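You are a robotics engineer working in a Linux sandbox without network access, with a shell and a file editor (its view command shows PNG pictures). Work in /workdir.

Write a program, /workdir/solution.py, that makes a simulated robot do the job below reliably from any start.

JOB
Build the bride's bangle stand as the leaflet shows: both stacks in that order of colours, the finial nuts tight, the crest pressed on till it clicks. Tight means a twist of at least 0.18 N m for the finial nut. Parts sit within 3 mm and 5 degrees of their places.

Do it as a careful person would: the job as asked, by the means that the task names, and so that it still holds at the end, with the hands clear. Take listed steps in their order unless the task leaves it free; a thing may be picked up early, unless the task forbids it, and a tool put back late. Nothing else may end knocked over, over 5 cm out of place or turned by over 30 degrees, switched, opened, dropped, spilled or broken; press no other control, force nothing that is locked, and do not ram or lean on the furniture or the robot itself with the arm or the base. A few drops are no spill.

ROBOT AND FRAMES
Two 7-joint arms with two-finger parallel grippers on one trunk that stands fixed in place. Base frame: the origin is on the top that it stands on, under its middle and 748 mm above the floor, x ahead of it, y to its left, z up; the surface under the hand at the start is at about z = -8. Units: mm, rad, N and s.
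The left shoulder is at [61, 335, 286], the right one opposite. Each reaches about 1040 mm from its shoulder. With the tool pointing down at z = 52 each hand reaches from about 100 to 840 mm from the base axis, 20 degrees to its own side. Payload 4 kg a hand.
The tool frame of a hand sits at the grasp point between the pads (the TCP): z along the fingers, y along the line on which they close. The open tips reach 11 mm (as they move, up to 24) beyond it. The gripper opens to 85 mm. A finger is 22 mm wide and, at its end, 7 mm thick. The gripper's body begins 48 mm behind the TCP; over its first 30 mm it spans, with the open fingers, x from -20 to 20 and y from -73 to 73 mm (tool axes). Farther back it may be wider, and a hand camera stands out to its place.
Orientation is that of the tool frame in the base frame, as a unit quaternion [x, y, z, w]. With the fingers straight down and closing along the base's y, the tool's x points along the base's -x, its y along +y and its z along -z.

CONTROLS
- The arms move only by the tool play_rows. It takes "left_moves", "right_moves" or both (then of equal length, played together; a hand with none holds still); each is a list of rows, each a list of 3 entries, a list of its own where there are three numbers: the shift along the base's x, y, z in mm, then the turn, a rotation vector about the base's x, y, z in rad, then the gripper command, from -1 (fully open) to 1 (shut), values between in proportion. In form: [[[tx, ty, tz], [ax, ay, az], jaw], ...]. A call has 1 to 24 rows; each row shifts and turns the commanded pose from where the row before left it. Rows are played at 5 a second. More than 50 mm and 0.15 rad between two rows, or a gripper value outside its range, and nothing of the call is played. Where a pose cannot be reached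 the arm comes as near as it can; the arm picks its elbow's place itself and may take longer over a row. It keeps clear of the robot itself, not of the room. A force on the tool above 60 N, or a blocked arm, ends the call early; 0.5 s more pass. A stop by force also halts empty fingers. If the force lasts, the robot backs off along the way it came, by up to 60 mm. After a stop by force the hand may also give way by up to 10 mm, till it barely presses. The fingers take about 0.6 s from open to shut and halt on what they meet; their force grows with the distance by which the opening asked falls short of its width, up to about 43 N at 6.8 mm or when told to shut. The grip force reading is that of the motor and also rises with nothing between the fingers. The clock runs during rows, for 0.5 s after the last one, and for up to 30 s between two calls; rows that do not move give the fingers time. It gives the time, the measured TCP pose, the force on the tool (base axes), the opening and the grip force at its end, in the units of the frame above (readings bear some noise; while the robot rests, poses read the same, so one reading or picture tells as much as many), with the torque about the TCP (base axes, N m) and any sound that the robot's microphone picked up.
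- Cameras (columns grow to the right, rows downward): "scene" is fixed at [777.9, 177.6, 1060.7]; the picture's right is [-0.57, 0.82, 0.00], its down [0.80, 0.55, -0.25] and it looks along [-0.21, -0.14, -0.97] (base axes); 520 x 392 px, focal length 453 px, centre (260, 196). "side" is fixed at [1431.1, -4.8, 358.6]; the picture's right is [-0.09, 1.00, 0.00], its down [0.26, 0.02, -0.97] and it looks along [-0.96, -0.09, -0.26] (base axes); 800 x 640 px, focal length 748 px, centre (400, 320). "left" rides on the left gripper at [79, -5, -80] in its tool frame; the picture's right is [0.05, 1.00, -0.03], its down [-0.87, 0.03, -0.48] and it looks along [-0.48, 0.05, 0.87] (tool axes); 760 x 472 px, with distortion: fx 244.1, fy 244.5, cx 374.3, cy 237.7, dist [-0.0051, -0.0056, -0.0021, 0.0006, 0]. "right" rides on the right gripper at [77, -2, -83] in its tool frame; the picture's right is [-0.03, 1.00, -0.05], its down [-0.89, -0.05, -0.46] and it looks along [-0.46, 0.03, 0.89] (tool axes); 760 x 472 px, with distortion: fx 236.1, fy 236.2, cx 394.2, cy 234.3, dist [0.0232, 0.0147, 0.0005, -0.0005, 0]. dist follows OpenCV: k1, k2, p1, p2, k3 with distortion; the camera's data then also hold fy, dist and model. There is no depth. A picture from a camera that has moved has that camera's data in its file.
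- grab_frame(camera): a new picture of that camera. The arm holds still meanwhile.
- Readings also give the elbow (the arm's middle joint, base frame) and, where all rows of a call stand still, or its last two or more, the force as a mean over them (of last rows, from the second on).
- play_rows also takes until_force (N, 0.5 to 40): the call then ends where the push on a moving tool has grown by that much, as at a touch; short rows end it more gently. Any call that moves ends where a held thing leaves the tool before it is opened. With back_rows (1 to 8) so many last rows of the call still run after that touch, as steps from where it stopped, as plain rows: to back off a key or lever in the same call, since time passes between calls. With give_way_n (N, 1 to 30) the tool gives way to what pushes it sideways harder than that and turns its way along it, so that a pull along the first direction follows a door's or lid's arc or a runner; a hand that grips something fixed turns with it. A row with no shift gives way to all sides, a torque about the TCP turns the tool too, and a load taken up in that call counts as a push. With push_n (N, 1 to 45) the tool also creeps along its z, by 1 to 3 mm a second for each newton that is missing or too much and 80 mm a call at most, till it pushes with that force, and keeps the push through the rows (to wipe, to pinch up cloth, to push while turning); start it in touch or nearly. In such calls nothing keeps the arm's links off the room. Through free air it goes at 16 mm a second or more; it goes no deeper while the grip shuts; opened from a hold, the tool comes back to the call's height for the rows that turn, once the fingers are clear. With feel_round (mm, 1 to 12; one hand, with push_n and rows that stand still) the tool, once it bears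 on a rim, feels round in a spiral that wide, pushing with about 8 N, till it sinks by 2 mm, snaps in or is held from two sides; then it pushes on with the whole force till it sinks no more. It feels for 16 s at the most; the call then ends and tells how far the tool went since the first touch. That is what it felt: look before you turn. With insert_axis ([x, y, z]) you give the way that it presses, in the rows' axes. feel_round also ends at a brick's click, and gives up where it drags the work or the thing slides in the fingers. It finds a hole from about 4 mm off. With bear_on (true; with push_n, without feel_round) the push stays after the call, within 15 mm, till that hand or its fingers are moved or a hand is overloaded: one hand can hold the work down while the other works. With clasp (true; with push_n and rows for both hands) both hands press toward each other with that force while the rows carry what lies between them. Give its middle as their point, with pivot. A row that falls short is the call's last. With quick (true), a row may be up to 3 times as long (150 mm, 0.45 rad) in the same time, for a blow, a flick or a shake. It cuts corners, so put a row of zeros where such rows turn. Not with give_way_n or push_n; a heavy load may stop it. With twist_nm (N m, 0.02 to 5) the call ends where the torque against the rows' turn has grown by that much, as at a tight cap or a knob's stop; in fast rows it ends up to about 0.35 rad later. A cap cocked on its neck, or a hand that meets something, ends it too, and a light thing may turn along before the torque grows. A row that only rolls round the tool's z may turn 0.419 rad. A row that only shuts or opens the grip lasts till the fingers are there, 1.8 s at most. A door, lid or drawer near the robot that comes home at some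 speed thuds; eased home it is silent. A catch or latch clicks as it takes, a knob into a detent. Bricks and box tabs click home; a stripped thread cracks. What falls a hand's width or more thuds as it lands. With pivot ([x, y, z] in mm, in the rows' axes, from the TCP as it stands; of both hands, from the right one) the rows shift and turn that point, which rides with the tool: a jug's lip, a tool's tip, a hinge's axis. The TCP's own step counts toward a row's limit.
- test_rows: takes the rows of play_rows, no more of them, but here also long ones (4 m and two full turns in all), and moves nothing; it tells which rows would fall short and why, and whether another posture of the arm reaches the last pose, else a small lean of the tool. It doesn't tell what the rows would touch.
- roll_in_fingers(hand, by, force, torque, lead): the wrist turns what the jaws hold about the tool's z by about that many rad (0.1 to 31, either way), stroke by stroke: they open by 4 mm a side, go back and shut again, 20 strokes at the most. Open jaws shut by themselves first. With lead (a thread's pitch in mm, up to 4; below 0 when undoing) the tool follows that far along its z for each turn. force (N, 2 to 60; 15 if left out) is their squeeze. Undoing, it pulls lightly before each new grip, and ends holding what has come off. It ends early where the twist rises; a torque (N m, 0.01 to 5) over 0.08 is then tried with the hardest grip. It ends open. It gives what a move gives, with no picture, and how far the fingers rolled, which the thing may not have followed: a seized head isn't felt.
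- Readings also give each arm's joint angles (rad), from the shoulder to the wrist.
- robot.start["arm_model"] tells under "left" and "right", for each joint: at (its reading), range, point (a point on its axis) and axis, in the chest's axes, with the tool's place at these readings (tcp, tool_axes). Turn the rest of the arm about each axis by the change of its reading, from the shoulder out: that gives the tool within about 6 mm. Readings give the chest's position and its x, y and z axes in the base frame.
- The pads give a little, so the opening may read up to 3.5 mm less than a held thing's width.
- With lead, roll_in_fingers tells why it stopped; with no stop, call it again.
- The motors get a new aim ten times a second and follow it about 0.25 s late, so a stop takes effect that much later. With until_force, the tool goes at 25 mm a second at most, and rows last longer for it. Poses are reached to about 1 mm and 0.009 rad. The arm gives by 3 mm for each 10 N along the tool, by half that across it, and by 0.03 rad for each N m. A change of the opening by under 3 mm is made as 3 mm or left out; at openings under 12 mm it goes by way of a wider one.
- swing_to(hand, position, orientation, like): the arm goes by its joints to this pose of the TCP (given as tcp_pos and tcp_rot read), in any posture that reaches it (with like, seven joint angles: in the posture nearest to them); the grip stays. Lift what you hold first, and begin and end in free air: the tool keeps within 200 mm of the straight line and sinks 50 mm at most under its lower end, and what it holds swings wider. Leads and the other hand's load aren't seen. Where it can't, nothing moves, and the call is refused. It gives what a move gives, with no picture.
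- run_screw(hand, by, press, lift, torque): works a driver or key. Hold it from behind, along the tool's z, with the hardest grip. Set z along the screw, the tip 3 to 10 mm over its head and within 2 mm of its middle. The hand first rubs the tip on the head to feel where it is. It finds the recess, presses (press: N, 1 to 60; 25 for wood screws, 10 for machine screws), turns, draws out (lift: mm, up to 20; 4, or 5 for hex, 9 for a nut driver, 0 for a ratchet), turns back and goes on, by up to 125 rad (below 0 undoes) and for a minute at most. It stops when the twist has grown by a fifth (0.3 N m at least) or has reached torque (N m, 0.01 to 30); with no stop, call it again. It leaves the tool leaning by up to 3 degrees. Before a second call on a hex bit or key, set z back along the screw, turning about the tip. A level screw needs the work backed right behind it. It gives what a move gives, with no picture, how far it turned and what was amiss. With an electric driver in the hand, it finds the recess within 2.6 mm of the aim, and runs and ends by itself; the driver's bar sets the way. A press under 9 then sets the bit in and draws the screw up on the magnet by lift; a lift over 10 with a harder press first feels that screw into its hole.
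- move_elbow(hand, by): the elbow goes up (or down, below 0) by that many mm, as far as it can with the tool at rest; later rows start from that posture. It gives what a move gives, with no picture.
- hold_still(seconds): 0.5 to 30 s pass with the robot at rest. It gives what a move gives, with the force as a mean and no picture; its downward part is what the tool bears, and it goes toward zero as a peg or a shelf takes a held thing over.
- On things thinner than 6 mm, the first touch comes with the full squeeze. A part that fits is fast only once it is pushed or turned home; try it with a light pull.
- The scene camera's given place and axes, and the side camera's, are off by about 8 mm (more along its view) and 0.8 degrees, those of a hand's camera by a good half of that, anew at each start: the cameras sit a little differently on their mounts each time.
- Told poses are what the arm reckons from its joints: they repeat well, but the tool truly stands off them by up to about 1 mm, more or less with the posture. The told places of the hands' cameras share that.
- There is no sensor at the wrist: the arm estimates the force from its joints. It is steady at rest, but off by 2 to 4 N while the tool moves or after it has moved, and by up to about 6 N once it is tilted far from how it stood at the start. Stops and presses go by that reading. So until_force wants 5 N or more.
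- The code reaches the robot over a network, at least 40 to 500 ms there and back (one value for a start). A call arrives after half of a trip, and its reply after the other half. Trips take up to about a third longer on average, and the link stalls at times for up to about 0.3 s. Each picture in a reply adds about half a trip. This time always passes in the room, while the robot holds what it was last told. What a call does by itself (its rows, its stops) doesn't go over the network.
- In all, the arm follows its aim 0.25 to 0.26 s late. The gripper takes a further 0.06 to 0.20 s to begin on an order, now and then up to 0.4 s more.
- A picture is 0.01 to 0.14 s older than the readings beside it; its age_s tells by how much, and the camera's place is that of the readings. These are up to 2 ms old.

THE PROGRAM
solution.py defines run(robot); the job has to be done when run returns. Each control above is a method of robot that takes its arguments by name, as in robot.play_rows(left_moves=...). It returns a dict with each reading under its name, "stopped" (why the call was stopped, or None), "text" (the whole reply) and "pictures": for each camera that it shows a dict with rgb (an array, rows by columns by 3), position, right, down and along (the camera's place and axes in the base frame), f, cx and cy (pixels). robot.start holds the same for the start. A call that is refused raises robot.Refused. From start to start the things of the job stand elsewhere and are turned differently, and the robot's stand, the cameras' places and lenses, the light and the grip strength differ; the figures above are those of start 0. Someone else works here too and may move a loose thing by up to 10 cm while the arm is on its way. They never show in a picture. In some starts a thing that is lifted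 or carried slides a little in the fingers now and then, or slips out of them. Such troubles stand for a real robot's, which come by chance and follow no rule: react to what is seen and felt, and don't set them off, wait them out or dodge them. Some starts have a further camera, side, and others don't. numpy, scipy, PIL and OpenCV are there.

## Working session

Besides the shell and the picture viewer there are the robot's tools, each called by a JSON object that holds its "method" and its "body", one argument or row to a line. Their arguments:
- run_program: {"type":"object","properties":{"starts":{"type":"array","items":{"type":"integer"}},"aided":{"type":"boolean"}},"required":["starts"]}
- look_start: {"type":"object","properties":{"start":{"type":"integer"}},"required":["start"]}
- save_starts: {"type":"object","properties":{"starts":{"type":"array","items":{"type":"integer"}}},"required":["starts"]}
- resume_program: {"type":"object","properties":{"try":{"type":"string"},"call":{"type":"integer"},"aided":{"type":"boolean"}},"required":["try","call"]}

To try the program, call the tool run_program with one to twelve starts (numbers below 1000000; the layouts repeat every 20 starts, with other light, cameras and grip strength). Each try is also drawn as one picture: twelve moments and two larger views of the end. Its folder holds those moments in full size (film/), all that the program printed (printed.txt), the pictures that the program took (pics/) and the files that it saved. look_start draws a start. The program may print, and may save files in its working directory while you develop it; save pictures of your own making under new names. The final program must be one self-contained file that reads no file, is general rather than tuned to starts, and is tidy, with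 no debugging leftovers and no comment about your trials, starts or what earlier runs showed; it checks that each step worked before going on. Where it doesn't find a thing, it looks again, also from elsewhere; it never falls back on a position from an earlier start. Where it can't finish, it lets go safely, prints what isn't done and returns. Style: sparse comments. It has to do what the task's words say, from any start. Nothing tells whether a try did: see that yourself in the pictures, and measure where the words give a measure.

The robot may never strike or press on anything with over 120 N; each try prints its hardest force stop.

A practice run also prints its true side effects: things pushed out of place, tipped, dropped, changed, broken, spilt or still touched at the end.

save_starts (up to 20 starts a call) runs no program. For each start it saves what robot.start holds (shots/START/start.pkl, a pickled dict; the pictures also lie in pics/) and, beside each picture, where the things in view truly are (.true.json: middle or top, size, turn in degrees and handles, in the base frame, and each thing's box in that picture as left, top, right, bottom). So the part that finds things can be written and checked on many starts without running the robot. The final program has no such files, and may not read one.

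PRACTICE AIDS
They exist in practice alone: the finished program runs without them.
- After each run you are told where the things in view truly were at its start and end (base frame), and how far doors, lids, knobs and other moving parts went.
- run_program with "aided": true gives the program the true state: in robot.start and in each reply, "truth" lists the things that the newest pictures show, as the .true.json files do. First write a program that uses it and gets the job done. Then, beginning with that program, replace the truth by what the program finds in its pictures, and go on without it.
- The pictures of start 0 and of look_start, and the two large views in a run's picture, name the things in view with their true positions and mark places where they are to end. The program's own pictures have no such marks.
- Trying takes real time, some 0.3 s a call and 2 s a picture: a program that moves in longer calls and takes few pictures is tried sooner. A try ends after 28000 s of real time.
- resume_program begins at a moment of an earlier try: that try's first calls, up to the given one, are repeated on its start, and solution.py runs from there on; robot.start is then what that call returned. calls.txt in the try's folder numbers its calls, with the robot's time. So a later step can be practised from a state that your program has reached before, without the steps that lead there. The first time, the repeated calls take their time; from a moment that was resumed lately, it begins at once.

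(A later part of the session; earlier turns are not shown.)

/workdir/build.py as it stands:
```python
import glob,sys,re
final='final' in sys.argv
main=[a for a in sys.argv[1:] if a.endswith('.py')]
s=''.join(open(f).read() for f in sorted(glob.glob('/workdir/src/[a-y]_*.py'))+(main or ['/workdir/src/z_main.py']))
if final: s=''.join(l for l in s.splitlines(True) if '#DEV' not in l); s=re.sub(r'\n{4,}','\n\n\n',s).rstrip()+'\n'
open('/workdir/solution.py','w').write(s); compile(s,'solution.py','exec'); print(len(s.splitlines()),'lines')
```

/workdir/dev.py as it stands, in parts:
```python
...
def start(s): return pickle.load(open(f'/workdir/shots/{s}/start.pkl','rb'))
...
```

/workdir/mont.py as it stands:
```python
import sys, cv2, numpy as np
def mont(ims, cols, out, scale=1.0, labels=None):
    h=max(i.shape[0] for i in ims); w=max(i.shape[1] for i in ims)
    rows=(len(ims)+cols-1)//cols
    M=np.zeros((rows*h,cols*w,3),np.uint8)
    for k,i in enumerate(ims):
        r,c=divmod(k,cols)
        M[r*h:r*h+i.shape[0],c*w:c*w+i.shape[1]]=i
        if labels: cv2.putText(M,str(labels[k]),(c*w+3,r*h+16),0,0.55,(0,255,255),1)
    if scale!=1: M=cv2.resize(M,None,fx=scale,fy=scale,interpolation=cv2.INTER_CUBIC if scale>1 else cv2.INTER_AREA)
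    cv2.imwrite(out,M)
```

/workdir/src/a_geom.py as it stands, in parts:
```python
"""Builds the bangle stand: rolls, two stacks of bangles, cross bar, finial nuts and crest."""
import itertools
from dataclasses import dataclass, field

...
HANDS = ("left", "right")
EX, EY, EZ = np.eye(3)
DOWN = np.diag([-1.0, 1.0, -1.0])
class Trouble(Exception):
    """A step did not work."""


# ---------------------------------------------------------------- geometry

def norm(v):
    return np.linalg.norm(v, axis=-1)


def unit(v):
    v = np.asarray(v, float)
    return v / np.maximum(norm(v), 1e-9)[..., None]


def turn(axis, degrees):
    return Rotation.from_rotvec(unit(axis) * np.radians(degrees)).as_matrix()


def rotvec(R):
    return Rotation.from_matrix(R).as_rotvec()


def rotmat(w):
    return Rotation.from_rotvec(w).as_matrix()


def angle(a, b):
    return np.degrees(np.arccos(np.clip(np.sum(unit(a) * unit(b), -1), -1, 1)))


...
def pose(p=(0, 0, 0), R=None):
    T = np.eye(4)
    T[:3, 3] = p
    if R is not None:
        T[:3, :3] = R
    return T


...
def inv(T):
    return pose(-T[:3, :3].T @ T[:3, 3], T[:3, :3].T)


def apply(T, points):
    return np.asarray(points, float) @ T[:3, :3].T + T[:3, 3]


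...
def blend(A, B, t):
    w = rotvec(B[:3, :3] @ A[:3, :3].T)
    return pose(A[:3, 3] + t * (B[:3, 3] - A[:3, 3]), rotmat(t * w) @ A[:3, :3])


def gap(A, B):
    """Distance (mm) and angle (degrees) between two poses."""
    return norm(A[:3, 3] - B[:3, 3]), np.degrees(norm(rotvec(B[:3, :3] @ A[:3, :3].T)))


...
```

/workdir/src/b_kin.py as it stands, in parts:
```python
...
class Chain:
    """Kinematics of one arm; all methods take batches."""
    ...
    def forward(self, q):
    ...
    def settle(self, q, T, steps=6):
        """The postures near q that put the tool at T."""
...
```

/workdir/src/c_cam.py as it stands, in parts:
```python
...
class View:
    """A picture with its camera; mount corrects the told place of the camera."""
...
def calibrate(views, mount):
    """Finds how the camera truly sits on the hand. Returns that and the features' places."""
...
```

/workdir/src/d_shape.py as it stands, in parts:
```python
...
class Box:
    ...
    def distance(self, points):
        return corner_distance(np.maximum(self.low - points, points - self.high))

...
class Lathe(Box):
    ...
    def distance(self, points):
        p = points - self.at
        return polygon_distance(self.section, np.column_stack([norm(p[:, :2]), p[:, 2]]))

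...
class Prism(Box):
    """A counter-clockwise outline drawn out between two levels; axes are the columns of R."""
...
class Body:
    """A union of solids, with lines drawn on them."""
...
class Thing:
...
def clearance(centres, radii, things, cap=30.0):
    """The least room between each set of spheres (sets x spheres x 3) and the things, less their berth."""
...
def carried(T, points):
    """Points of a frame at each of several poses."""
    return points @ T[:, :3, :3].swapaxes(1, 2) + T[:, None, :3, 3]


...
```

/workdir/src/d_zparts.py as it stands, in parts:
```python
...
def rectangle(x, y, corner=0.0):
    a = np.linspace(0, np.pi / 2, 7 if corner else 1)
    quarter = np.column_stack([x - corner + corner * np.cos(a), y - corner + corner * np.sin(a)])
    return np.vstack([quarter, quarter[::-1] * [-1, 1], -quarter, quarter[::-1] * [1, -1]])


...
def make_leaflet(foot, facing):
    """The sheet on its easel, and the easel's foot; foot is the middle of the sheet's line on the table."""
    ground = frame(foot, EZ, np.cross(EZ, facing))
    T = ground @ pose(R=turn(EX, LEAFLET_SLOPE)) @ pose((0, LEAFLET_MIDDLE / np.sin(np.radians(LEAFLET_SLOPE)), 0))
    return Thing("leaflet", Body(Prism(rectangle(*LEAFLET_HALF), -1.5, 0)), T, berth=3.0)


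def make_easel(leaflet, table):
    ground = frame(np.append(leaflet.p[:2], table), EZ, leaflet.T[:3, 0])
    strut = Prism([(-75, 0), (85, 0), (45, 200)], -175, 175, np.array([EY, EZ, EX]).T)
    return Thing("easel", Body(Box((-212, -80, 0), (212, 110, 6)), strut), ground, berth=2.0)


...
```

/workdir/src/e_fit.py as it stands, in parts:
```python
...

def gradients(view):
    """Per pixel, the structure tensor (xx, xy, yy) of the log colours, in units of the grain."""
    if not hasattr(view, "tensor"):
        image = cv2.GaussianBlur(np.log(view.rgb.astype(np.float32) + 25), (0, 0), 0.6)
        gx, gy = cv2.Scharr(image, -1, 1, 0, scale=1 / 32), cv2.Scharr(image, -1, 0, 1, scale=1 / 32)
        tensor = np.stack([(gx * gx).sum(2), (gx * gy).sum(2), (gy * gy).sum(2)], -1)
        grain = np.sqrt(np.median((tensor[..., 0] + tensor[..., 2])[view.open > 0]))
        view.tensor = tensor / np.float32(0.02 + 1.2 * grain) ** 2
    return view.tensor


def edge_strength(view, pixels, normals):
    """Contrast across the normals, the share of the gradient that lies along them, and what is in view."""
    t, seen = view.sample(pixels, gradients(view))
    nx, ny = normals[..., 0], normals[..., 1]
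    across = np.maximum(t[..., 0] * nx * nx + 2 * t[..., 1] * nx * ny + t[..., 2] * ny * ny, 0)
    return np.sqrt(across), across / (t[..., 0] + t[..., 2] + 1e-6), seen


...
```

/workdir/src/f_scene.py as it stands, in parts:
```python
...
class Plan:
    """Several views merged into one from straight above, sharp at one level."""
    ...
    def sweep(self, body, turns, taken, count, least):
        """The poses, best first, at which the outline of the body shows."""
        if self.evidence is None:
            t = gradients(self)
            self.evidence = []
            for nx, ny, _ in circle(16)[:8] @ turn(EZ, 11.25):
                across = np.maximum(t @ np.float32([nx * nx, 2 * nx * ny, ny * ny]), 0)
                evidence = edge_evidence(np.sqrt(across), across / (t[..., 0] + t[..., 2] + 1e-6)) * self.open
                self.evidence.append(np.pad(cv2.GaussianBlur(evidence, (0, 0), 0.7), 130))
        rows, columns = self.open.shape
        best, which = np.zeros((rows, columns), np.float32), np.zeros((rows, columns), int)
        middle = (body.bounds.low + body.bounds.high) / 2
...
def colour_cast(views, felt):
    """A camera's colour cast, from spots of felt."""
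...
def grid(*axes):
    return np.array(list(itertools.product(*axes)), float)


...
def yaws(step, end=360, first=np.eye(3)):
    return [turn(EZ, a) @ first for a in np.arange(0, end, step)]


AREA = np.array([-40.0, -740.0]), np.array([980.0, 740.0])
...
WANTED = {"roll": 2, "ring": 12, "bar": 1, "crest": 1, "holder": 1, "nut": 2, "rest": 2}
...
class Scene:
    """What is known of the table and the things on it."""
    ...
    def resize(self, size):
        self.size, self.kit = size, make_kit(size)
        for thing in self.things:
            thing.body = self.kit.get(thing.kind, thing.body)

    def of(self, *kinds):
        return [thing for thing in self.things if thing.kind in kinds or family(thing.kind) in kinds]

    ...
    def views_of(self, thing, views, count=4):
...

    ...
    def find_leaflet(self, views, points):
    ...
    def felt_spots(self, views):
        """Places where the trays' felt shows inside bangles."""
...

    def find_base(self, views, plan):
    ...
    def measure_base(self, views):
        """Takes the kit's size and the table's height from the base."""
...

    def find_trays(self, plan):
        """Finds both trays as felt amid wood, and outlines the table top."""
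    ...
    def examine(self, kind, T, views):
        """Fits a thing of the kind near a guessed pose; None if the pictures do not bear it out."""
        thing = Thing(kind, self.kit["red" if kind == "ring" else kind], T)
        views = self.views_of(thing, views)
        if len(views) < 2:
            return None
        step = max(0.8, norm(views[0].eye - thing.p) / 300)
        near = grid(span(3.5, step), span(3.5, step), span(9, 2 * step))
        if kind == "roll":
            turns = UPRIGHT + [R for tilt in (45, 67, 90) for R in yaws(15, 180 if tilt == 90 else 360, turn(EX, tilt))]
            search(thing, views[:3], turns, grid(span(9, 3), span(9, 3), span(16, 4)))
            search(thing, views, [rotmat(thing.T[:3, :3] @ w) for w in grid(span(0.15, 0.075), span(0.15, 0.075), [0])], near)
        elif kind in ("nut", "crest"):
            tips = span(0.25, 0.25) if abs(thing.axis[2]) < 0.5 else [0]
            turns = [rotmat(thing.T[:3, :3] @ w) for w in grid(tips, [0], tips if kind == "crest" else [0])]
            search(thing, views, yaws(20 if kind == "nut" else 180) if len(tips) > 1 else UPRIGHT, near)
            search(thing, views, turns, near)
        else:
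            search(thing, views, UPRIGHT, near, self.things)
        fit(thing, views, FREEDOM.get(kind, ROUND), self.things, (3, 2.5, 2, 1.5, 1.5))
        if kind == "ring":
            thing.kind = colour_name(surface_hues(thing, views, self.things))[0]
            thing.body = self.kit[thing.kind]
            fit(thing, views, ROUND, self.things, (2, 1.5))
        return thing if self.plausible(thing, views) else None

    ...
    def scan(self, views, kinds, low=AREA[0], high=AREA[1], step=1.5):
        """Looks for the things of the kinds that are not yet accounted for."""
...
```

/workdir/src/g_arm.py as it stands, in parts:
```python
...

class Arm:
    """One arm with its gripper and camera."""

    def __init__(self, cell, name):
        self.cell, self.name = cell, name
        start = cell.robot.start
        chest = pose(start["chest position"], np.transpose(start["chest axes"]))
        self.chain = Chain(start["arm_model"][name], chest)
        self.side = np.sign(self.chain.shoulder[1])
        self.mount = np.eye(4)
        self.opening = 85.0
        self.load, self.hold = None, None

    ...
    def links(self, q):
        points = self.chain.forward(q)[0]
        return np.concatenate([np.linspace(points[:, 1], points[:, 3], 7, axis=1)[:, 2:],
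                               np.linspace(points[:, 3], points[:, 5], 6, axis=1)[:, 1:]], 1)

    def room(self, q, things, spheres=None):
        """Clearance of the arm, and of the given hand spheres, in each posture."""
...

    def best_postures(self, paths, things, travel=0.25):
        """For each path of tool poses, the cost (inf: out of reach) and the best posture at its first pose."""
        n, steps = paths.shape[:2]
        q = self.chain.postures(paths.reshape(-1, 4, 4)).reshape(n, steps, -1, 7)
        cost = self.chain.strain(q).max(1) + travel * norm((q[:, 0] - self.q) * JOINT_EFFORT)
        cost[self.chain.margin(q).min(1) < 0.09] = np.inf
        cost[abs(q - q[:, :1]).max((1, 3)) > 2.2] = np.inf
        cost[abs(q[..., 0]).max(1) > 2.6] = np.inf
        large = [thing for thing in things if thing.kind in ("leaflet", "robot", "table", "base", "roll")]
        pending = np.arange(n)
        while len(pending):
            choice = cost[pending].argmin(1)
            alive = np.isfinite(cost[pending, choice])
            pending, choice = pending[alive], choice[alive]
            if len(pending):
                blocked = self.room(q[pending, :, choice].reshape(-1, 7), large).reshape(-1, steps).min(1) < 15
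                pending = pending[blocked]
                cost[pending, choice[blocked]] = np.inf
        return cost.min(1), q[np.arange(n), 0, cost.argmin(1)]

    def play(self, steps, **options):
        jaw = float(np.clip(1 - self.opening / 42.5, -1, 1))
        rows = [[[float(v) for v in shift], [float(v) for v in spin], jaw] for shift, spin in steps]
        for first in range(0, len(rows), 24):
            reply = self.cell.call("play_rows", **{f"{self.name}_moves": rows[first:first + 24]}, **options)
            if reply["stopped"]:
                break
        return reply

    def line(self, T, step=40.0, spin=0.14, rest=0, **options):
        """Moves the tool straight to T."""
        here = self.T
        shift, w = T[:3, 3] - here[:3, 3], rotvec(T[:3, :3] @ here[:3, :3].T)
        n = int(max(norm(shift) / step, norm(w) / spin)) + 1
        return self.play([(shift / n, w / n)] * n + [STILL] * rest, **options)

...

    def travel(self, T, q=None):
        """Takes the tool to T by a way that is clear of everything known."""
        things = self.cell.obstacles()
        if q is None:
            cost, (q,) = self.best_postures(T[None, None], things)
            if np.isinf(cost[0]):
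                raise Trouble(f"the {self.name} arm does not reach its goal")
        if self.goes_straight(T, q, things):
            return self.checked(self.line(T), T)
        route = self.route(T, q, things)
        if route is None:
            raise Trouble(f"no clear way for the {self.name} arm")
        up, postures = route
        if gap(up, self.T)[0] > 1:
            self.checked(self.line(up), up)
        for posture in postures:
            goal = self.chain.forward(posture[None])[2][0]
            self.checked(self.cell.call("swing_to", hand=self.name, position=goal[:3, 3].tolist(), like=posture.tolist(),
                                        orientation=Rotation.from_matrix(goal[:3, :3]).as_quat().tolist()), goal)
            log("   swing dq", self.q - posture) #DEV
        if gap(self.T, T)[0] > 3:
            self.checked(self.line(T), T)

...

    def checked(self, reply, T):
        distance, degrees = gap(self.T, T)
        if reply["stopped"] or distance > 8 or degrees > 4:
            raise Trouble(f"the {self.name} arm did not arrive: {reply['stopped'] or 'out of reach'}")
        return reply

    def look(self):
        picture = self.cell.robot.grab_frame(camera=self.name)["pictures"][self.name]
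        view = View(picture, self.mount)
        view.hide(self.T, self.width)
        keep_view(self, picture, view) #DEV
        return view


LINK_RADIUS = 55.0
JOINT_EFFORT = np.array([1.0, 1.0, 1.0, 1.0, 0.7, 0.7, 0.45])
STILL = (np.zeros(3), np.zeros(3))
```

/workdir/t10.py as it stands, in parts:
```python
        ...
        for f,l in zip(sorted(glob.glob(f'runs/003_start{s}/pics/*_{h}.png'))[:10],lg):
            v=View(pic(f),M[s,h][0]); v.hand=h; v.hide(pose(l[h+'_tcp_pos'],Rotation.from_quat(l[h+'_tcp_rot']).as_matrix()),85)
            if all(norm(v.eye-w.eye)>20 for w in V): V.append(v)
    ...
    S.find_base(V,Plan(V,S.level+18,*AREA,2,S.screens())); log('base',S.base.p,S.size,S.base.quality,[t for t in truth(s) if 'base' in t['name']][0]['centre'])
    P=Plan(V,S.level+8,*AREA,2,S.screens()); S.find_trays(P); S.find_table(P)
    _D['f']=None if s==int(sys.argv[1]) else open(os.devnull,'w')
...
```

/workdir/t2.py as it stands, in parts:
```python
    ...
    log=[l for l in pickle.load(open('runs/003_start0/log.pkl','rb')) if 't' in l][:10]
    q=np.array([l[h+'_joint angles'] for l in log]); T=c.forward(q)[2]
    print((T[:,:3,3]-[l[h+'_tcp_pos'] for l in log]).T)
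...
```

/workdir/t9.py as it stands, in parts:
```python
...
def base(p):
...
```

```bash
cd /workdir && sed -i 's/; S.find_table(P)//' t10.py && python3 - <<'E'
s=open('src/e_fit.py').read()
old=s[s.index("def gradients"):s.index("def edge_strength")]
s=s.replace(old,'''def structure(view):
    """Per pixel, the structure tensor (xx, xy, yy) of the log colours, in units of the grain."""
    image = cv2.GaussianBlur(cv2.log(view.rgb.astype(np.float32) + 25), (0, 0), 0.6)
    gx, gy = cv2.Scharr(image, -1, 1, 0, scale=1 / 32), cv2.Scharr(image, -1, 0, 1, scale=1 / 32)
    tensor = cv2.merge([cv2.transform(product, np.ones((1, 3))) for product in (gx * gx, gx * gy, gy * gy)])
    grain = np.sqrt(np.median(tensor[::3, ::3, ::2].sum(2)[view.open[::3, ::3] > 0]))
    return tensor / np.float32(0.02 + 1.2 * grain) ** 2


gradients = functools.lru_cache(maxsize=10)(structure)


''')
open('src/e_fit.py','w').write(s)
s=open('src/f_scene.py').read()
s=s.replace("t = gradients(self)","t = structure(self)")
open('src/f_scene.py','w').write(s)
s=open('src/a_geom.py').read()
s=s.replace("import itertools\n","import functools\nimport itertools\n").replace("dataclass, field","dataclass")
open('src/a_geom.py','w').write(s)

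s=open('src/g_arm.py').read()
old=s[s.index("    def travel(self"):s.index("    def checked(")]
s=s.replace(old,'''    def glide(self, T, q, things):
        """Rows along a straight, low and clear way to T that needs no change of posture, or None."""
        spheres, here, now = self.spheres(), self.T, self.q
        if abs(q - now)[:6].max() > 1.5:
            return None
        turns = self.chain.forward(np.linspace(now, q, 12))[2][:, :3, :3]
        spin = np.degrees(rotvec(turns[1:] @ turns[:-1].swapaxes(1, 2))[:, 2].sum())
        unspun = pose(T[:3, 3], turn(EZ, -spin) @ T[:3, :3])

        def at(t, z):
            between = blend(here, unspun, t)
            return pose((*between[:2, 3], z), turn(EZ, spin * t) @ between[:3, :3])

        ts = np.linspace(0, 1, int(norm((T - here)[:2, 3]) / 20 + gap(here, unspun)[1] / 5 + abs(spin) / 14) + 3)
        direct = np.interp(ts, (0, 1), (here[2, 3], T[2, 3]))
        centres = carried(np.array([at(t, 0) for t in ts]), spheres[:, :3])
        ends = clearance(centres[[0, -1]] + direct[[0, -1], None, None] * EZ, spheres[:, 3], things)
        margin = min(ends.min() - 1, 22) if len(ts) < 10 else 22
        need, blocked = direct.copy(), np.arange(len(ts))
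        while len(blocked) and need.max() < 480:
            blocked = blocked[clearance(centres[blocked] + need[blocked, None, None] * EZ, spheres[:, 3], things) < margin]
            need[blocked] += 12
        corners = [(0.0, direct[0])] + upper_hull(ts, need) + [(1.0, direct[-1])]
        way = [corners[0]]
        for a, b in zip(corners, corners[1:]):
            degrees = (b[0] - a[0]) * (abs(spin) + gap(here, unspun)[1])
            way += list(np.linspace(a, b, int(max(gap(at(*a), at(*b))[0] / 45, degrees / 8.4)) + 2)[1:]) * (a != b)
            way += [b] * int(b[0] in (0, 1) and b not in (corners[0], corners[-1]))
        poses = np.array([at(*point) for point in way])
        qs = self.chain.settle(now + np.outer(np.array(way)[:, 0], q - now), poses, 8)
        if (len(blocked) or norm((self.chain.forward(qs)[2] - poses)[:, :3, 3]).max() > 1
                or self.chain.margin(qs).min() < min(0.08, self.chain.margin(now) - 0.01)
                or abs(np.diff(qs, axis=0)).max(initial=0) > 0.5 or self.room(qs, things, spheres).min() < min(ends.min() - 2, 14)):
            return None
        return [(b[:3, 3] - a[:3, 3], rotvec(b[:3, :3] @ a[:3, :3].T)) for a, b in zip(poses, poses[1:])] or [STILL]

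    def travel(self, T, q=None):
        """Takes the tool to T by a way that is clear of everything known."""
        things = self.cell.obstacles()
        if q is None:
            cost, (q,) = self.best_postures(T[None, None], things, 0.6)
            if np.isinf(cost[0]):
                raise Trouble(f"the {self.name} arm does not reach its goal")
        steps = self.glide(T, q, things)
        if steps and (len(steps) < 4 or "fall short" not in self.cell.robot.test_rows(**self.rows(steps[:24]))["text"]):
            reply = self.play(steps)
            log("   glide", len(steps), "dq", self.q - q, "miss", np.array(gap(self.T, T))) #DEV
            if reply["stopped"] or (max(gap(self.T, T)) < 4 and self.chain.strain(self.q) < self.chain.strain(q) + 0.7):
                return self.checked(reply, T)
        route = self.route(T, q, things)
        if route is None:
            raise Trouble(f"no clear way for the {self.name} arm")
        up, postures = route
        if gap(up, self.T)[0] > 1:
            self.checked(self.line(up), up)
        for posture in postures:
            goal = self.chain.forward(posture[None])[2][0]
            self.checked(self.cell.call("swing_to", hand=self.name, position=goal[:3, 3].tolist(), like=posture.tolist(),
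                                        orientation=Rotation.from_matrix(goal[:3, :3]).as_quat().tolist()), goal)
            log("   swing dq", self.q - posture) #DEV
        if gap(self.T, T)[0] > 3:
            self.checked(self.line(T), T)

    def vantages(self, target, distance, before=(), toward=EZ, spread=30.0):
        """Tool poses from which the camera sees the target from a new side: costs, poses and postures, best first.

        It should look from within `spread` degrees of the direction `toward`.
        """
        here, things = self.T, self.cell.obstacles()
        turns = [here[:3, :3]] + [R for tilt in (-45, -22, 0, 22) for R in yaws(24, first=turn(EY, tilt) @ DOWN)]
        sights = unit(grid((-0.55, 0, 0.55), (-0.6, -0.33, -0.06), [1])) @ self.camera[:3, :3].T
        R, sight, far = map(np.array, zip(*itertools.product(turns, sights, (1.0, 1.25, 1.6, 2.1))))
        back = -(R @ sight[..., None])[..., 0]
        poses = np.tile(np.eye(4), (len(R), 1, 1))
        poses[:, :3, :3], poses[:, :3, 3] = R, target + distance * far[:, None] * back - R @ self.camera[:3, 3]
        cost = 3 * (far - 1) + np.maximum(angle(back, toward) - spread, 0) / 8 + (1 + R[:, 2, 2]) * 2
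        for view in before:
            cost += 4 * np.maximum(1 - angle(back, view.eye - target) / 28, 0)
        effort = norm(poses[:, :3, 3] - here[:3, 3]) / 500 + 0.3 * norm(rotvec(R @ here[:3, :3].T))
        spheres, screens = self.spheres(), [t for t in self.cell.scene.screens() if t is not self.load and t.distance(target[None])[0] > 6]
        found = []
        for some in np.array_split(np.argsort(cost + effort), 14):
            some = some[clearance(carried(poses[some], spheres[:, :3]), spheres[:, 3], things) > 20]
            lines = target + (distance * far[some, None] * back[some])[:, None] * np.linspace(0.1, 1, 14)[:, None]
            some = some[clearance(lines, 0.0, screens) > 0] if len(some) else some
            if len(some):
                strain, q = self.best_postures(poses[some, None], things, 0.6)
                found += [option for option in zip(cost[some] + strain, poses[some], q) if np.isfinite(option[0])]
            if len(found) > 60:
                break
        return sorted(found, key=lambda option: option[0])

''')
old=s[s.index("    def play(self"):s.index("    def line(")]
s=s.replace(old,'''    def rows(self, steps):
        jaw = 1 - self.opening / 42.5
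        return {f"{self.name}_moves": [[shift.tolist(), spin.tolist(), jaw] for shift, spin in steps]}

    def play(self, steps, **options):
        for first in range(0, len(steps), 24):
            reply = self.cell.call("play_rows", **self.rows(steps[first:first + 24]), **options)
            if reply["stopped"]:
                break
        return reply

''')
s=s.replace('''        self.mount = np.eye(4)
''','''        self.camera = inv(self.T) @ View(start["pictures"][name]).told
        self.mount, self.cast = np.eye(4), 0.0
''').replace("view = View(picture, self.mount)","view = View(picture, self.mount, self.cast)")
s=s.replace("def best_postures(self, paths, things, travel=0.25):","def best_postures(self, paths, things, travel=0.25, like=None):").replace("norm((q[:, 0] - self.q) * JOINT_EFFORT)","norm((q[:, 0] - (self.q if like is None else like)) * JOINT_EFFORT)")
consts=s[s.index("LINK_RADIUS = 55"):]
s=s.replace(consts,'').replace("class Arm:",consts+'''def upper_hull(xs, ys):
    hull = []
    for x, y in zip(xs, ys):
        while len(hull) > 1 and np.interp(hull[-1][0], (hull[-2][0], x), (hull[-2][1], y)) > hull[-1][1] - 1:
            hull.pop()
        hull.append((x, y))
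    return hull


class Arm:''')
open('src/g_arm.py','w').write(s)
E
cat > src/h_cell.py <<'E'
# ---------------------------------------------------------------- both arms and what they see

OVERHEAD = 330.0
SURVEY = [(470, 70, 0, 0), (610, 170, 25, 25), (560, 380, 65, 20), (420, 300, 105, -22), (360, 430, 150, 10),
          (350, 170, 195, 22), (500, 150, 235, 0), (620, 20, 200, -22)]


class Cell:
    """The robot and its picture of the table."""

    def __init__(self, robot):
        self.robot, self.state = robot, dict(robot.start)
        self.arms = [Arm(self, name) for name in HANDS]
        self.scene = Scene([arm.chain.shoulder for arm in self.arms])
        self.active = None

    def call(self, control, **arguments):
        try:
            reply = getattr(self.robot, control)(**arguments)
        except self.robot.Refused as refusal:
            raise Trouble(f"{control} was refused: {refusal}") from None
        self.state.update(reply)
        if reply["stopped"]: log("   STOP", control, reply["stopped"]) #DEV
        return reply

    def obstacles(self):
        things = [thing for thing in self.scene.things if all(thing is not arm.load for arm in self.arms)]
        return things if self.scene.base else things + [Thing("table", self.scene.table.body, pose(275 * EZ))]

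    def park(self, arm):
        spots = [(x, arm.side * y, 390) for x, y in ((380, 540), (300, 620))]
        poses = np.array([pose(spot, R) for spot in spots for R in yaws(20, first=DOWN)])
        cost, q = arm.best_postures(poses[:, None], self.obstacles())
        arm.travel(poses[cost.argmin()], q[cost.argmin()])

    def use(self, arm):
        """Gives the table to this arm."""
        if self.active is arm.other:
            self.park(arm.other)
        self.active = arm

    def look_at(self, target, distance, before=(), arm=None, **options):
        """One more view of the target, by the given arm or by the one that suits."""
        arms = [arm] if arm else sorted(self.arms, key=lambda arm: arm is not self.active)
        choices = []
        for rank, arm in enumerate(arms):
            if not choices or choices[0][0] > 3.5:
                choices += [(cost + 1.5 * rank, T, q, arm) for cost, T, q in arm.vantages(target, distance, before, **options)]
        for _, T, q, arm in sorted(choices, key=lambda choice: choice[0])[:20:4]:
            try:
                self.use(arm)
                arm.travel(T, q)
                return arm.look()
            except NoWay as trouble:
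                log("   ", trouble) #DEV
                continue
        raise NoWay("there is no place to look from")

    def observe(self, target, distance, count, **options):
        views = []
        for _ in range(count):
            views.append(self.look_at(target, distance, views, **options))
        return views

    def overview(self, arm):
        """Views of the arm's half of the table from high up."""
        self.use(arm)
        views = []
        for x, y, yaw, tilt in SURVEY:
            try:
                arm.travel(pose((x, arm.side * y, OVERHEAD), turn(EZ, arm.side * yaw) @ turn(EY, tilt) @ DOWN))
                views.append(arm.look())
            except NoWay as trouble:
                log("   ", trouble) #DEV
                continue
        return views

    def survey(self):
        """Finds the cameras' places and everything on the table. Returns views of the leaflet."""
        scene, views, points = self.scene, {}, []
        for arm in self.arms:
            arm.line(pose((*arm.T[:2, 3], OVERHEAD), arm.T[:3, :3]))
        self.active = self.arms[1]
        for arm in self.arms:
            views[arm] = self.overview(arm)
            arm.mount, seen = calibrate(views[arm], arm.mount)
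            log("mount", arm.name, *calibrate.info[:3]) #DEV
            points.append(seen)
        high = sum(views.values(), [])
        scene.find_leaflet(high, np.vstack(points))
        felt = scene.felt_spots(high)
        for arm in self.arms:
            arm.cast = colour_cast(views[arm], felt)
            for view in views[arm]:
                view.cast = arm.cast
        scene.scan(high, ["roll"])
        scene.find_base(high, Plan(high, scene.level + 18, *AREA, 2.0, scene.screens()))
        scene.find_trays(Plan(high, scene.level + TRAY_HEIGHT, *AREA, 2.0, scene.screens()))
        sheet = []
        for arm in self.arms[::-1]:
            spots = [apply(tray.T, 0.5 * corner) for tray in scene.of("tray") if (tray.p - scene.base.p)[1] * arm.side > 0
                     for corner in tray.body.solids[0].rims[0]]
            for spot in spots + [scene.base.p + 20 * EZ]:
                view = self.look_at(spot, 235, spread=20)
                views[self.active].append(view)
            sheet.append(self.look_at(apply(scene.leaflet.T, (20, 60, 0)), 220, sheet, toward=scene.leaflet.axis))
            views[self.active].append(sheet[-1])
            self.use(self.arms[0])
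        for arm in self.arms:
            arm.mount = calibrate(views[arm], arm.mount)[0]
            log("mount", arm.name, *calibrate.info[:3]) #DEV
        views = sum(views.values(), [])
        scene.measure_base(scene.views_of(scene.base, views, 8))
        scene.scan(views, WANTED)
        return sheet


E
python3 - <<'E'
s=open('/workdir/src/a_geom.py').read()
s=s.replace('''    """A step did not work."""
''','''    """A step did not work."""


class NoWay(Trouble):
    """An arm cannot get to where it is wanted."""
''')
open('/workdir/src/a_geom.py','w').write(s)
s=open('/workdir/src/g_arm.py').read()
s=s.replace('raise Trouble(f"the {self.name} arm does not reach','raise NoWay(f"the {self.name} arm does not reach').replace('raise Trouble(f"no clear way','raise NoWay(f"no clear way')
s=s.replace('''        if reply["stopped"] or distance > 8 or degrees > 4:
            raise Trouble(f"the {self.name} arm did not arrive: {reply['stopped'] or 'out of reach'}")
''','''        if reply["stopped"]:
            raise Trouble(f"the {self.name} arm was stopped: {reply['stopped']}")
        if distance > 8 or degrees > 4:
            raise NoWay(f"the {self.name} arm fell short")
''')
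open('/workdir/src/g_arm.py','w').write(s)
E
cat > src/a_zdev.py <<'E'
import pickle, time, os, traceback, resource #DEV
np.set_printoptions(precision=2, suppress=True, linewidth=200); cv2.setNumThreads(1) #DEV
_T0 = time.time(); _D = {'n': 0, 't': 0, 'f': None, 'calls': 0} #DEV
def log(*a): #DEV
    print(f"[{_D['calls']} {_D['t']:.0f}s {time.time() - _T0:.0f}r]", *[round(float(x), 2) if isinstance(x, (float, np.floating)) else x for x in a], file=_D['f'], flush=True) #DEV
def keep_view(arm, picture, view): #DEV
    view.n = _D['calls'] #DEV
    with open('views.pkl', 'ab') as f: pickle.dump(dict(n=view.n, hand=arm.name, mount=arm.mount, cast=arm.cast, T=arm.T, width=arm.width, q=arm.q, hold=arm.hold, load=arm.load and arm.load.kind, things=[(t.kind, t.T) for t in arm.cell.obstacles()], size=arm.cell.scene.size), f) #DEV
class Spy: #DEV
    def __init__(self, robot): self.r = robot; self.start = robot.start; self.Refused = robot.Refused; _D['f'] = open('log.txt', 'w'); self.g = open('replies.txt', 'w') #DEV
    def __getattr__(self, name): #DEV
        def f(**kw): #DEV
            _D['calls'] += 1; r = getattr(self.r, name)(**kw); _D['t'] = r.get('t', _D['t']) #DEV
            print('#', _D['calls'], name, {k: (len(v), np.sum([x[0] for x in v], 0), v[-1][2]) if k.endswith('moves') else v for k, v in kw.items() if k not in ('like', 'orientation')}, '\n', r['text'] if name != 'grab_frame' else '', file=self.g, flush=True) #DEV
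            return r #DEV
        return f #DEV
def dump_scene(S): return dict(size=S.size, top=S.top, things=[(t.kind, t.T, t.body.bounds.high, t.berth, t.quality, t in S.fitted) for t in S.things]) #DEV
def load_scene(S, d): #DEV
    S.things = [t for t in S.things if t.kind in ('table', 'robot')]; S.resize(d['size']); S.top = d['top']; S.fitted = [] #DEV
    for kind, T, high, berth, q, fitted in d['things']: #DEV
        if kind == 'table': S.table.T = T #DEV
        if kind in ('table', 'robot'): continue #DEV
        body = S.kit[kind] if kind in S.kit else make_leaflet(EX, EX).body if kind == 'leaflet' else make_easel(S.leaflet, 0).body if kind == 'easel' else Body(Prism(rectangle(*high[:2]), 0, high[2])) #DEV
        t = Thing(kind, body, T, berth, q); S.things.append(t); S.fitted += [t] * fitted #DEV
        if kind in ('base', 'leaflet'): setattr(S, kind, t) #DEV
    return S #DEV
E
cat > exp/e2.py <<'E'
def run(robot):
    c=Cell(Spy(robot))
    try: c.survey()
    except Exception: log(traceback.format_exc()); print(traceback.format_exc()[-400:])
    pickle.dump(dump_scene(c.scene),open('scene.pkl','wb'))
    log({k:len(c.scene.of(k)) for k in WANTED}, time.process_time(), resource.getrusage(0).ru_maxrss)
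E
python3 build.py exp/e2.py
cat > fake.py <<'E'
"""kinematic stand-in for checking planning code offline"""
from dev import *
from dev import _D
class Fake:
    class Refused(Exception): pass
    def __init__(s,n):
        s.start=start(n); s.s={k:v for k,v in s.start.items() if k!='pictures'}; s.s['stopped']=None; s.s['text']=''
        chest=pose(s.start["chest position"], np.transpose(s.start["chest axes"]))
        s.ch={h:Chain(s.start['arm_model'][h],chest) for h in HANDS}
    def put(s,h,T,q):
        q=s.ch[h].settle(np.array([q]),T)[0]; s.s[h+'_joint angles']=q; s.s[h+'_tcp_pos']=T[:3,3]; s.s[h+'_tcp_rot']=Rotation.from_matrix(T[:3,:3]).as_quat()
    def play_rows(s,**k):
        for h in HANDS:
            for d,w,j in k.get(h+'_moves',[]):
                assert norm(np.array(d))<=50 and norm(np.array(w))<=.15,(d,w)
                s.put(h,pose(np.add(s.s[h+'_tcp_pos'],d),rotmat(w)@Rotation.from_quat(s.s[h+'_tcp_rot']).as_matrix()),s.s[h+'_joint angles']); s.s['t']+=.2; s.s[h+'_width']=42.5*(1-j)
        s.s['t']+=.8; return dict(s.s)
    def test_rows(s,**k): return {'text':'every row is in reach'}
    def swing_to(s,hand,position,orientation,like):
        s.s['t']+=1+abs(np.subtract(like,s.s[hand+'_joint angles'])).max()/.45; s.put(hand,pose(position,Rotation.from_quat(orientation).as_matrix()),like); return dict(s.s)
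    def grab_frame(s,camera): return {'pictures':s.start['pictures'],'text':''}
E
cat > t11.py <<'E'
from fake import *
from dev import _D
os.chdir('/tmp')
c=Cell(Spy(Fake(0))); _D['f']=None
c.active=c.arms[1]
for a in c.arms: a.line(pose((*a.T[:2, 3], OVERHEAD), a.T[:3, :3]))
for a in c.arms: c.overview(a)
S=c.scene; S.base=Thing('base',S.kit['base'],pose((459,-46,-8))); S.things.append(S.base)
for p in ((700,-250,0),(459,-46,20),(150,200,0)):
    log(p); vs=c.observe(np.array(p,float),150,3); log(c.active.name,[v.eye-p for v in vs])
E
python3 t11.py
```

```text
1606 linesTraceback (most recent call last):
  File "/workdir/t11.py", line 7, in <module>
    for a in c.arms: c.overview(a)
                     ~~~~~~~~~~^^^
  File "/workdir/src/h_cell.py", line 67, in overview
    self.use(arm)
    ~~~~~~~~^^^^^
  File "/workdir/src/h_cell.py", line 39, in use
    self.park(arm.other)
    ~~~~~~~~~^^^^^^^^^^^
  File "/workdir/src/h_cell.py", line 34, in park
    arm.travel(poses[cost.argmin()], q[cost.argmin()])
    ~~~~~~~~~~^^^^^^^^^^^^^^^^^^^^^^^^^^^^^^^^^^^^^^^^
  File "/workdir/src/g_arm.py", line 220, in travel
    raise NoWay(f"no clear way for the {self.name} arm")
dev.NoWay: no clear way for the right arm
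```

```bash
cd /workdir && cat > /tmp/x.py <<'E'
import sys; sys.path.insert(0,'/workdir')
from fake import *
from dev import _D
os.chdir('/tmp')
c=Cell(Spy(Fake(0))); _D['f']=None
for a in c.arms: a.line(pose((*a.T[:2, 3], OVERHEAD), a.T[:3, :3]))
a=c.arms[1]; print(a.T,a.q,a.width)
th=c.obstacles()
for t in th: print(t.kind,a.room(a.q[None],[t],a.spheres()),a.room(a.q[None],[t]))
poses = np.array([pose((380,-540,390), R) for R in yaws(20, first=DOWN)])
cost,q=a.best_postures(poses[:,None],th); k=cost.argmin(); print(cost,q[k],a.room(q[k][None],th,a.spheres()))
print(a.glide(poses[k],q[k],th))
E
python3 /tmp/x.py
```

```text
[[  -1.     0.     0.   473.9]
 [   0.     1.    -0.  -266.5]
 [  -0.     0.    -1.   330. ]
 [   0.     0.     0.     1. ]] [-0.64  0.59 -1.37  1.45  0.58  1.56  2.43] 85.0
table [30.] [30.]
robot [30.] [30.]
robot [30.] [30.]
robot [-4.51] [-4.51]
table [30.] [30.]
[0.84 0.79 0.75 0.72 0.69 0.67 0.64 0.61 0.59 0.57 0.55 0.54 0.53 0.52 0.52 0.69  inf 1.84] [-0.58  0.16  0.    1.41  0.    1.57  2.33] [16.12]
None
```

```bash
cd /workdir && sed -i 's/np.linspace(points\[:, 1\], points\[:, 3\], 7, axis=1)\[:, 2:\]/np.linspace(points[:, 1], points[:, 3], 9, axis=1)[:, 4:]/' src/g_arm.py && python3 t11.py
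```

```text
[4 5s 0r]    glide 10 dq [-0.82  0.19 -1.2  -0.03  0.33  0.05 -0.34] miss [0. 0.]
[5 6s 0r]    glide 1 dq [ 0.04  0.    0.08 -0.01 -0.03 -0.01  0.03] miss [0. 0.]
[6 6s 0r]     the left arm does not reach its goal
[8 9s 0r]    glide 11 dq [ 0.08 -0.01  0.2  -0.01 -0.11  0.    0.08] miss [0. 0.]
[11 12s 0r]    glide 10 dq [-0.15  0.01 -0.2  -0.01  0.04  0.02 -0.05] miss [0. 0.]
[14 14s 0r]    glide 10 dq [ 0.15 -0.    0.15  0.    0.01 -0.   -0.01] miss [0. 0.]
[17 17s 0r]    glide 7 dq [ 0.18  0.1   0.09 -0.02  0.13  0.02 -0.13] miss [0. 0.]
[20 19s 0r]    glide 8 dq [-0.11  0.08 -0.24 -0.02  0.14  0.04 -0.1 ] miss [0. 0.]
[21 19s 0r]     the left arm does not reach its goal
[23 22s 0r]    glide 10 dq [-0.48  0.05 -0.61 -0.02  0.12  0.01 -0.12] miss [0. 0.]
[24 26s 0r]    swing dq [-0. -0. -0.  0.  0.  0.  0.]
[25 26s 0r]     the right arm does not reach its goal
[27 29s 0r]    glide 11 dq [ 0.05 -0.    0.12 -0.01 -0.06  0.    0.05] miss [0. 0.]
[30 32s 0r]    glide 10 dq [-0.21  0.02 -0.27 -0.01  0.06  0.02 -0.07] miss [0. 0.]
[33 35s 0r]    glide 10 dq [ 0.08 -0.    0.08  0.    0.   -0.   -0.  ] miss [0. 0.]
[36 37s 0r]    glide 7 dq [ 0.07  0.07  0.02 -0.02  0.08  0.01 -0.08] miss [0. 0.]
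[39 40s 0r]    glide 8 dq [-0.15  0.12 -0.35 -0.02  0.21  0.06 -0.16] miss [0. 0.]
[40 40s 0r]     the right arm does not reach its goal
[40 40s 0r] (700, -250, 0)
[42 42s 0r]    glide 7 dq [-0.15  0.12 -0.34 -0.02  0.33  0.12 -0.21] miss [0. 0.]
[44 43s 1r]    glide 3 dq [-0.01  0.04 -0.05 -0.02  0.05  0.02 -0.02] miss [0. 0.]
[46 44s 1r]    glide 1 dq [-0.01  0.04 -0.05 -0.02  0.05  0.02 -0.02] miss [0. 0.]
[47 44s 1r] right [array([-302.6,  -16.8,  391.9]), array([-302.6,  -16.8,  391.9]), array([-302.6,  -16.8,  391.9])]
[47 44s 1r] (459, -46, 20)
[49 47s 1r]    glide 9 dq [ 0.04 -0.01  0.08 -0.02 -0.06 -0.04  0.05] miss [0. 0.]
[51 48s 1r]    glide 1 dq [ 0.04 -0.01  0.08 -0.02 -0.06 -0.04  0.05] miss [0. 0.]
[53 49s 1r]    glide 1 dq [ 0.04 -0.01  0.08 -0.02 -0.06 -0.04  0.05] miss [0. 0.]
[54 49s 1r] right [array([ -61.6, -220.8,  371.9]), array([ -61.6, -220.8,  371.9]), array([ -61.6, -220.8,  371.9])]
[54 49s 1r] (150, 200, 0)
[56 52s 1r]    glide 12 dq [-0.05  0.11 -0.15 -0.03  0.15  0.1  -0.09] miss [0. 0.]
[58 53s 1r]    glide 1 dq [-0.05  0.11 -0.15 -0.03  0.15  0.1  -0.09] miss [0. 0.]
[60 54s 1r]    glide 1 dq [-0.05  0.11 -0.15 -0.03  0.15  0.1  -0.09] miss [0. 0.]
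[61 54s 1r] right [array([ 247.4, -466.8,  391.9]), array([ 247.4, -466.8,  391.9]), array([ 247.4, -466.8,  391.9])]
```

```bash
cd /workdir && cat > /tmp/x.py <<'E'
import sys; sys.path.insert(0,'/workdir')
from fake import *
from dev import _D
os.chdir('/tmp')
c=Cell(Spy(Fake(0))); _D['f']=None
for a in c.arms:
  print(a.q, a.chain.limits.T)
  for x,y,yaw,tilt in SURVEY+[(470,130,10,0),(470,130,20,0),(560,40,220,-22),(560,40,220,22)]:
    T=pose((x, a.side * y, OVERHEAD), turn(EZ, a.side * yaw) @ turn(EY, tilt) @ DOWN)
    print((x,y,yaw,tilt),a.chain.postures(T[None],(0,))[0].round(2).tolist())
E
python3 /tmp/x.py
```

```text
[ 0.13  0.4  -0.57  1.44  0.21  1.37  2.43] [[-3.05 -2.2  -3.05  0.03 -3.05 -2.04 -3.05]
 [ 3.05  2.2   3.05  2.53  3.05  2.04  3.05]]
(470, 70, 0, 0) [[0.57, 0.42, 0.0, 1.24, 0.0, 1.48, 2.58], [0.57, 0.42, 0.0, 1.24, -3.14, -1.48, -0.57]]
(610, 170, 25, 25) [[0.16, 1.12, 0.0, 0.0, -0.34, 2.36, 2.35], [0.16, 1.12, 0.0, 0.0, 2.8, -2.36, -0.79]]
(560, 380, 65, 20) [[-0.26, 0.63, -0.0, 0.95, -0.27, 1.78, 2.24], [-0.26, 0.63, -0.0, 0.95, 2.87, -1.78, -0.9]]
(420, 300, 105, -22) [[0.35, 0.26, -0.0, 1.55, 0.31, 1.56, 0.92], [0.35, 0.26, -0.0, 1.55, -2.83, -1.56, -2.22]]
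(360, 430, 150, 10) [[-0.46, -0.05, 0.0, 1.85, -0.15, 1.25, 1.03], [-0.46, -0.05, 0.0, 1.85, 2.99, -1.25, -2.11]]
(350, 170, 195, 22) [[0.82, -0.1, -0.0, 1.95, 0.37, 1.13, -1.21], [0.82, -0.1, -0.0, 1.95, -2.77, -1.13, 1.93]]
(500, 150, 235, 0) [[0.39, 0.4, -0.0, 1.28, -0.0, 1.46, -1.35], [0.39, 0.4, -0.0, 1.28, 3.14, -1.46, 1.79]]
(620, 20, 200, -22) [[0.38, 1.14, 0.0, 0.0, -0.33, 2.27, -0.91], [0.38, 1.14, 0.0, 0.0, 2.81, -2.27, 2.23]]
(470, 130, 10, 0) [[0.45, 0.35, -0.0, 1.35, 0.0, 1.44, 2.51], [0.45, 0.35, -0.0, 1.35, -3.14, -1.44, -0.63]]
(470, 130, 20, 0) [[0.45, 0.35, -0.0, 1.35, 0.0, 1.44, 2.34], [0.45, 0.35, -0.0, 1.35, -3.14, -1.44, -0.8]]
(560, 40, 220, -22) [[0.35, 0.85, -0.0, 0.54, -0.35, 1.92, -1.14], [0.35, 0.85, -0.0, 0.54, 2.79, -1.92, 2.0]]
(560, 40, 220, 22) [[0.73, 0.59, -0.0, 1.03, 0.38, 1.46, -1.45], [0.73, 0.59, -0.0, 1.03, -2.76, -1.46, 1.69]]
[-0.64  0.61 -1.36  1.5   0.59  1.51  2.42] [[-3.05 -2.2  -3.05  0.03 -3.05 -2.04 -3.05]
 [ 3.05  2.2   3.05  2.53  3.05  2.04  3.05]]
(470, 70, 0, 0) [[0.57, 0.42, -0.0, 1.24, 0.0, 1.48, 2.58], [0.57, 0.42, -0.0, 1.24, -3.14, -1.48, -0.57]]
(610, 170, 25, 25) [[0.16, 1.12, 0.0, 0.0, -0.34, 2.36, 2.35], [0.16, 1.12, 0.0, 0.0, 2.8, -2.36, -0.79]]
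(560, 380, 65, 20) [[-0.26, 0.63, -0.0, 0.95, -0.27, 1.78, 2.24], [-0.26, 0.63, -0.0, 0.95, 2.87, -1.78, -0.9]]
(420, 300, 105, -22) [[0.35, 0.26, -0.0, 1.55, 0.31, 1.56, 0.92], [0.35, 0.26, -0.0, 1.55, -2.83, -1.56, -2.22]]
(360, 430, 150, 10) [[-0.46, -0.05, 0.0, 1.85, -0.15, 1.25, 1.03], [-0.46, -0.05, 0.0, 1.85, 2.99, -1.25, -2.11]]
(350, 170, 195, 22) [[0.82, -0.1, 0.0, 1.95, 0.37, 1.13, -1.21], [0.82, -0.1, 0.0, 1.95, -2.77, -1.13, 1.93]]
(500, 150, 235, 0) [[0.39, 0.4, 0.0, 1.28, -0.0, 1.46, -1.35], [0.39, 0.4, 0.0, 1.28, 3.14, -1.46, 1.79]]
(620, 20, 200, -22) [[0.38, 1.14, 0.0, 0.0, -0.33, 2.27, -0.91], [0.38, 1.14, 0.0, 0.0, 2.81, -2.27, 2.23]]
(470, 130, 10, 0) [[0.45, 0.35, -0.0, 1.35, 0.0, 1.44, 2.51], [0.45, 0.35, -0.0, 1.35, -3.14, -1.44, -0.63]]
(470, 130, 20, 0) [[0.45, 0.35, -0.0, 1.35, 0.0, 1.44, 2.34], [0.45, 0.35, -0.0, 1.35, -3.14, -1.44, -0.8]]
(560, 40, 220, -22) [[0.35, 0.85, -0.0, 0.54, -0.35, 1.92, -1.14], [0.35, 0.85, -0.0, 0.54, 2.79, -1.92, 2.0]]
(560, 40, 220, 22) [[0.73, 0.59, -0.0, 1.03, 0.38, 1.46, -1.45], [0.73, 0.59, -0.0, 1.03, -2.76, -1.46, 1.69]]
```

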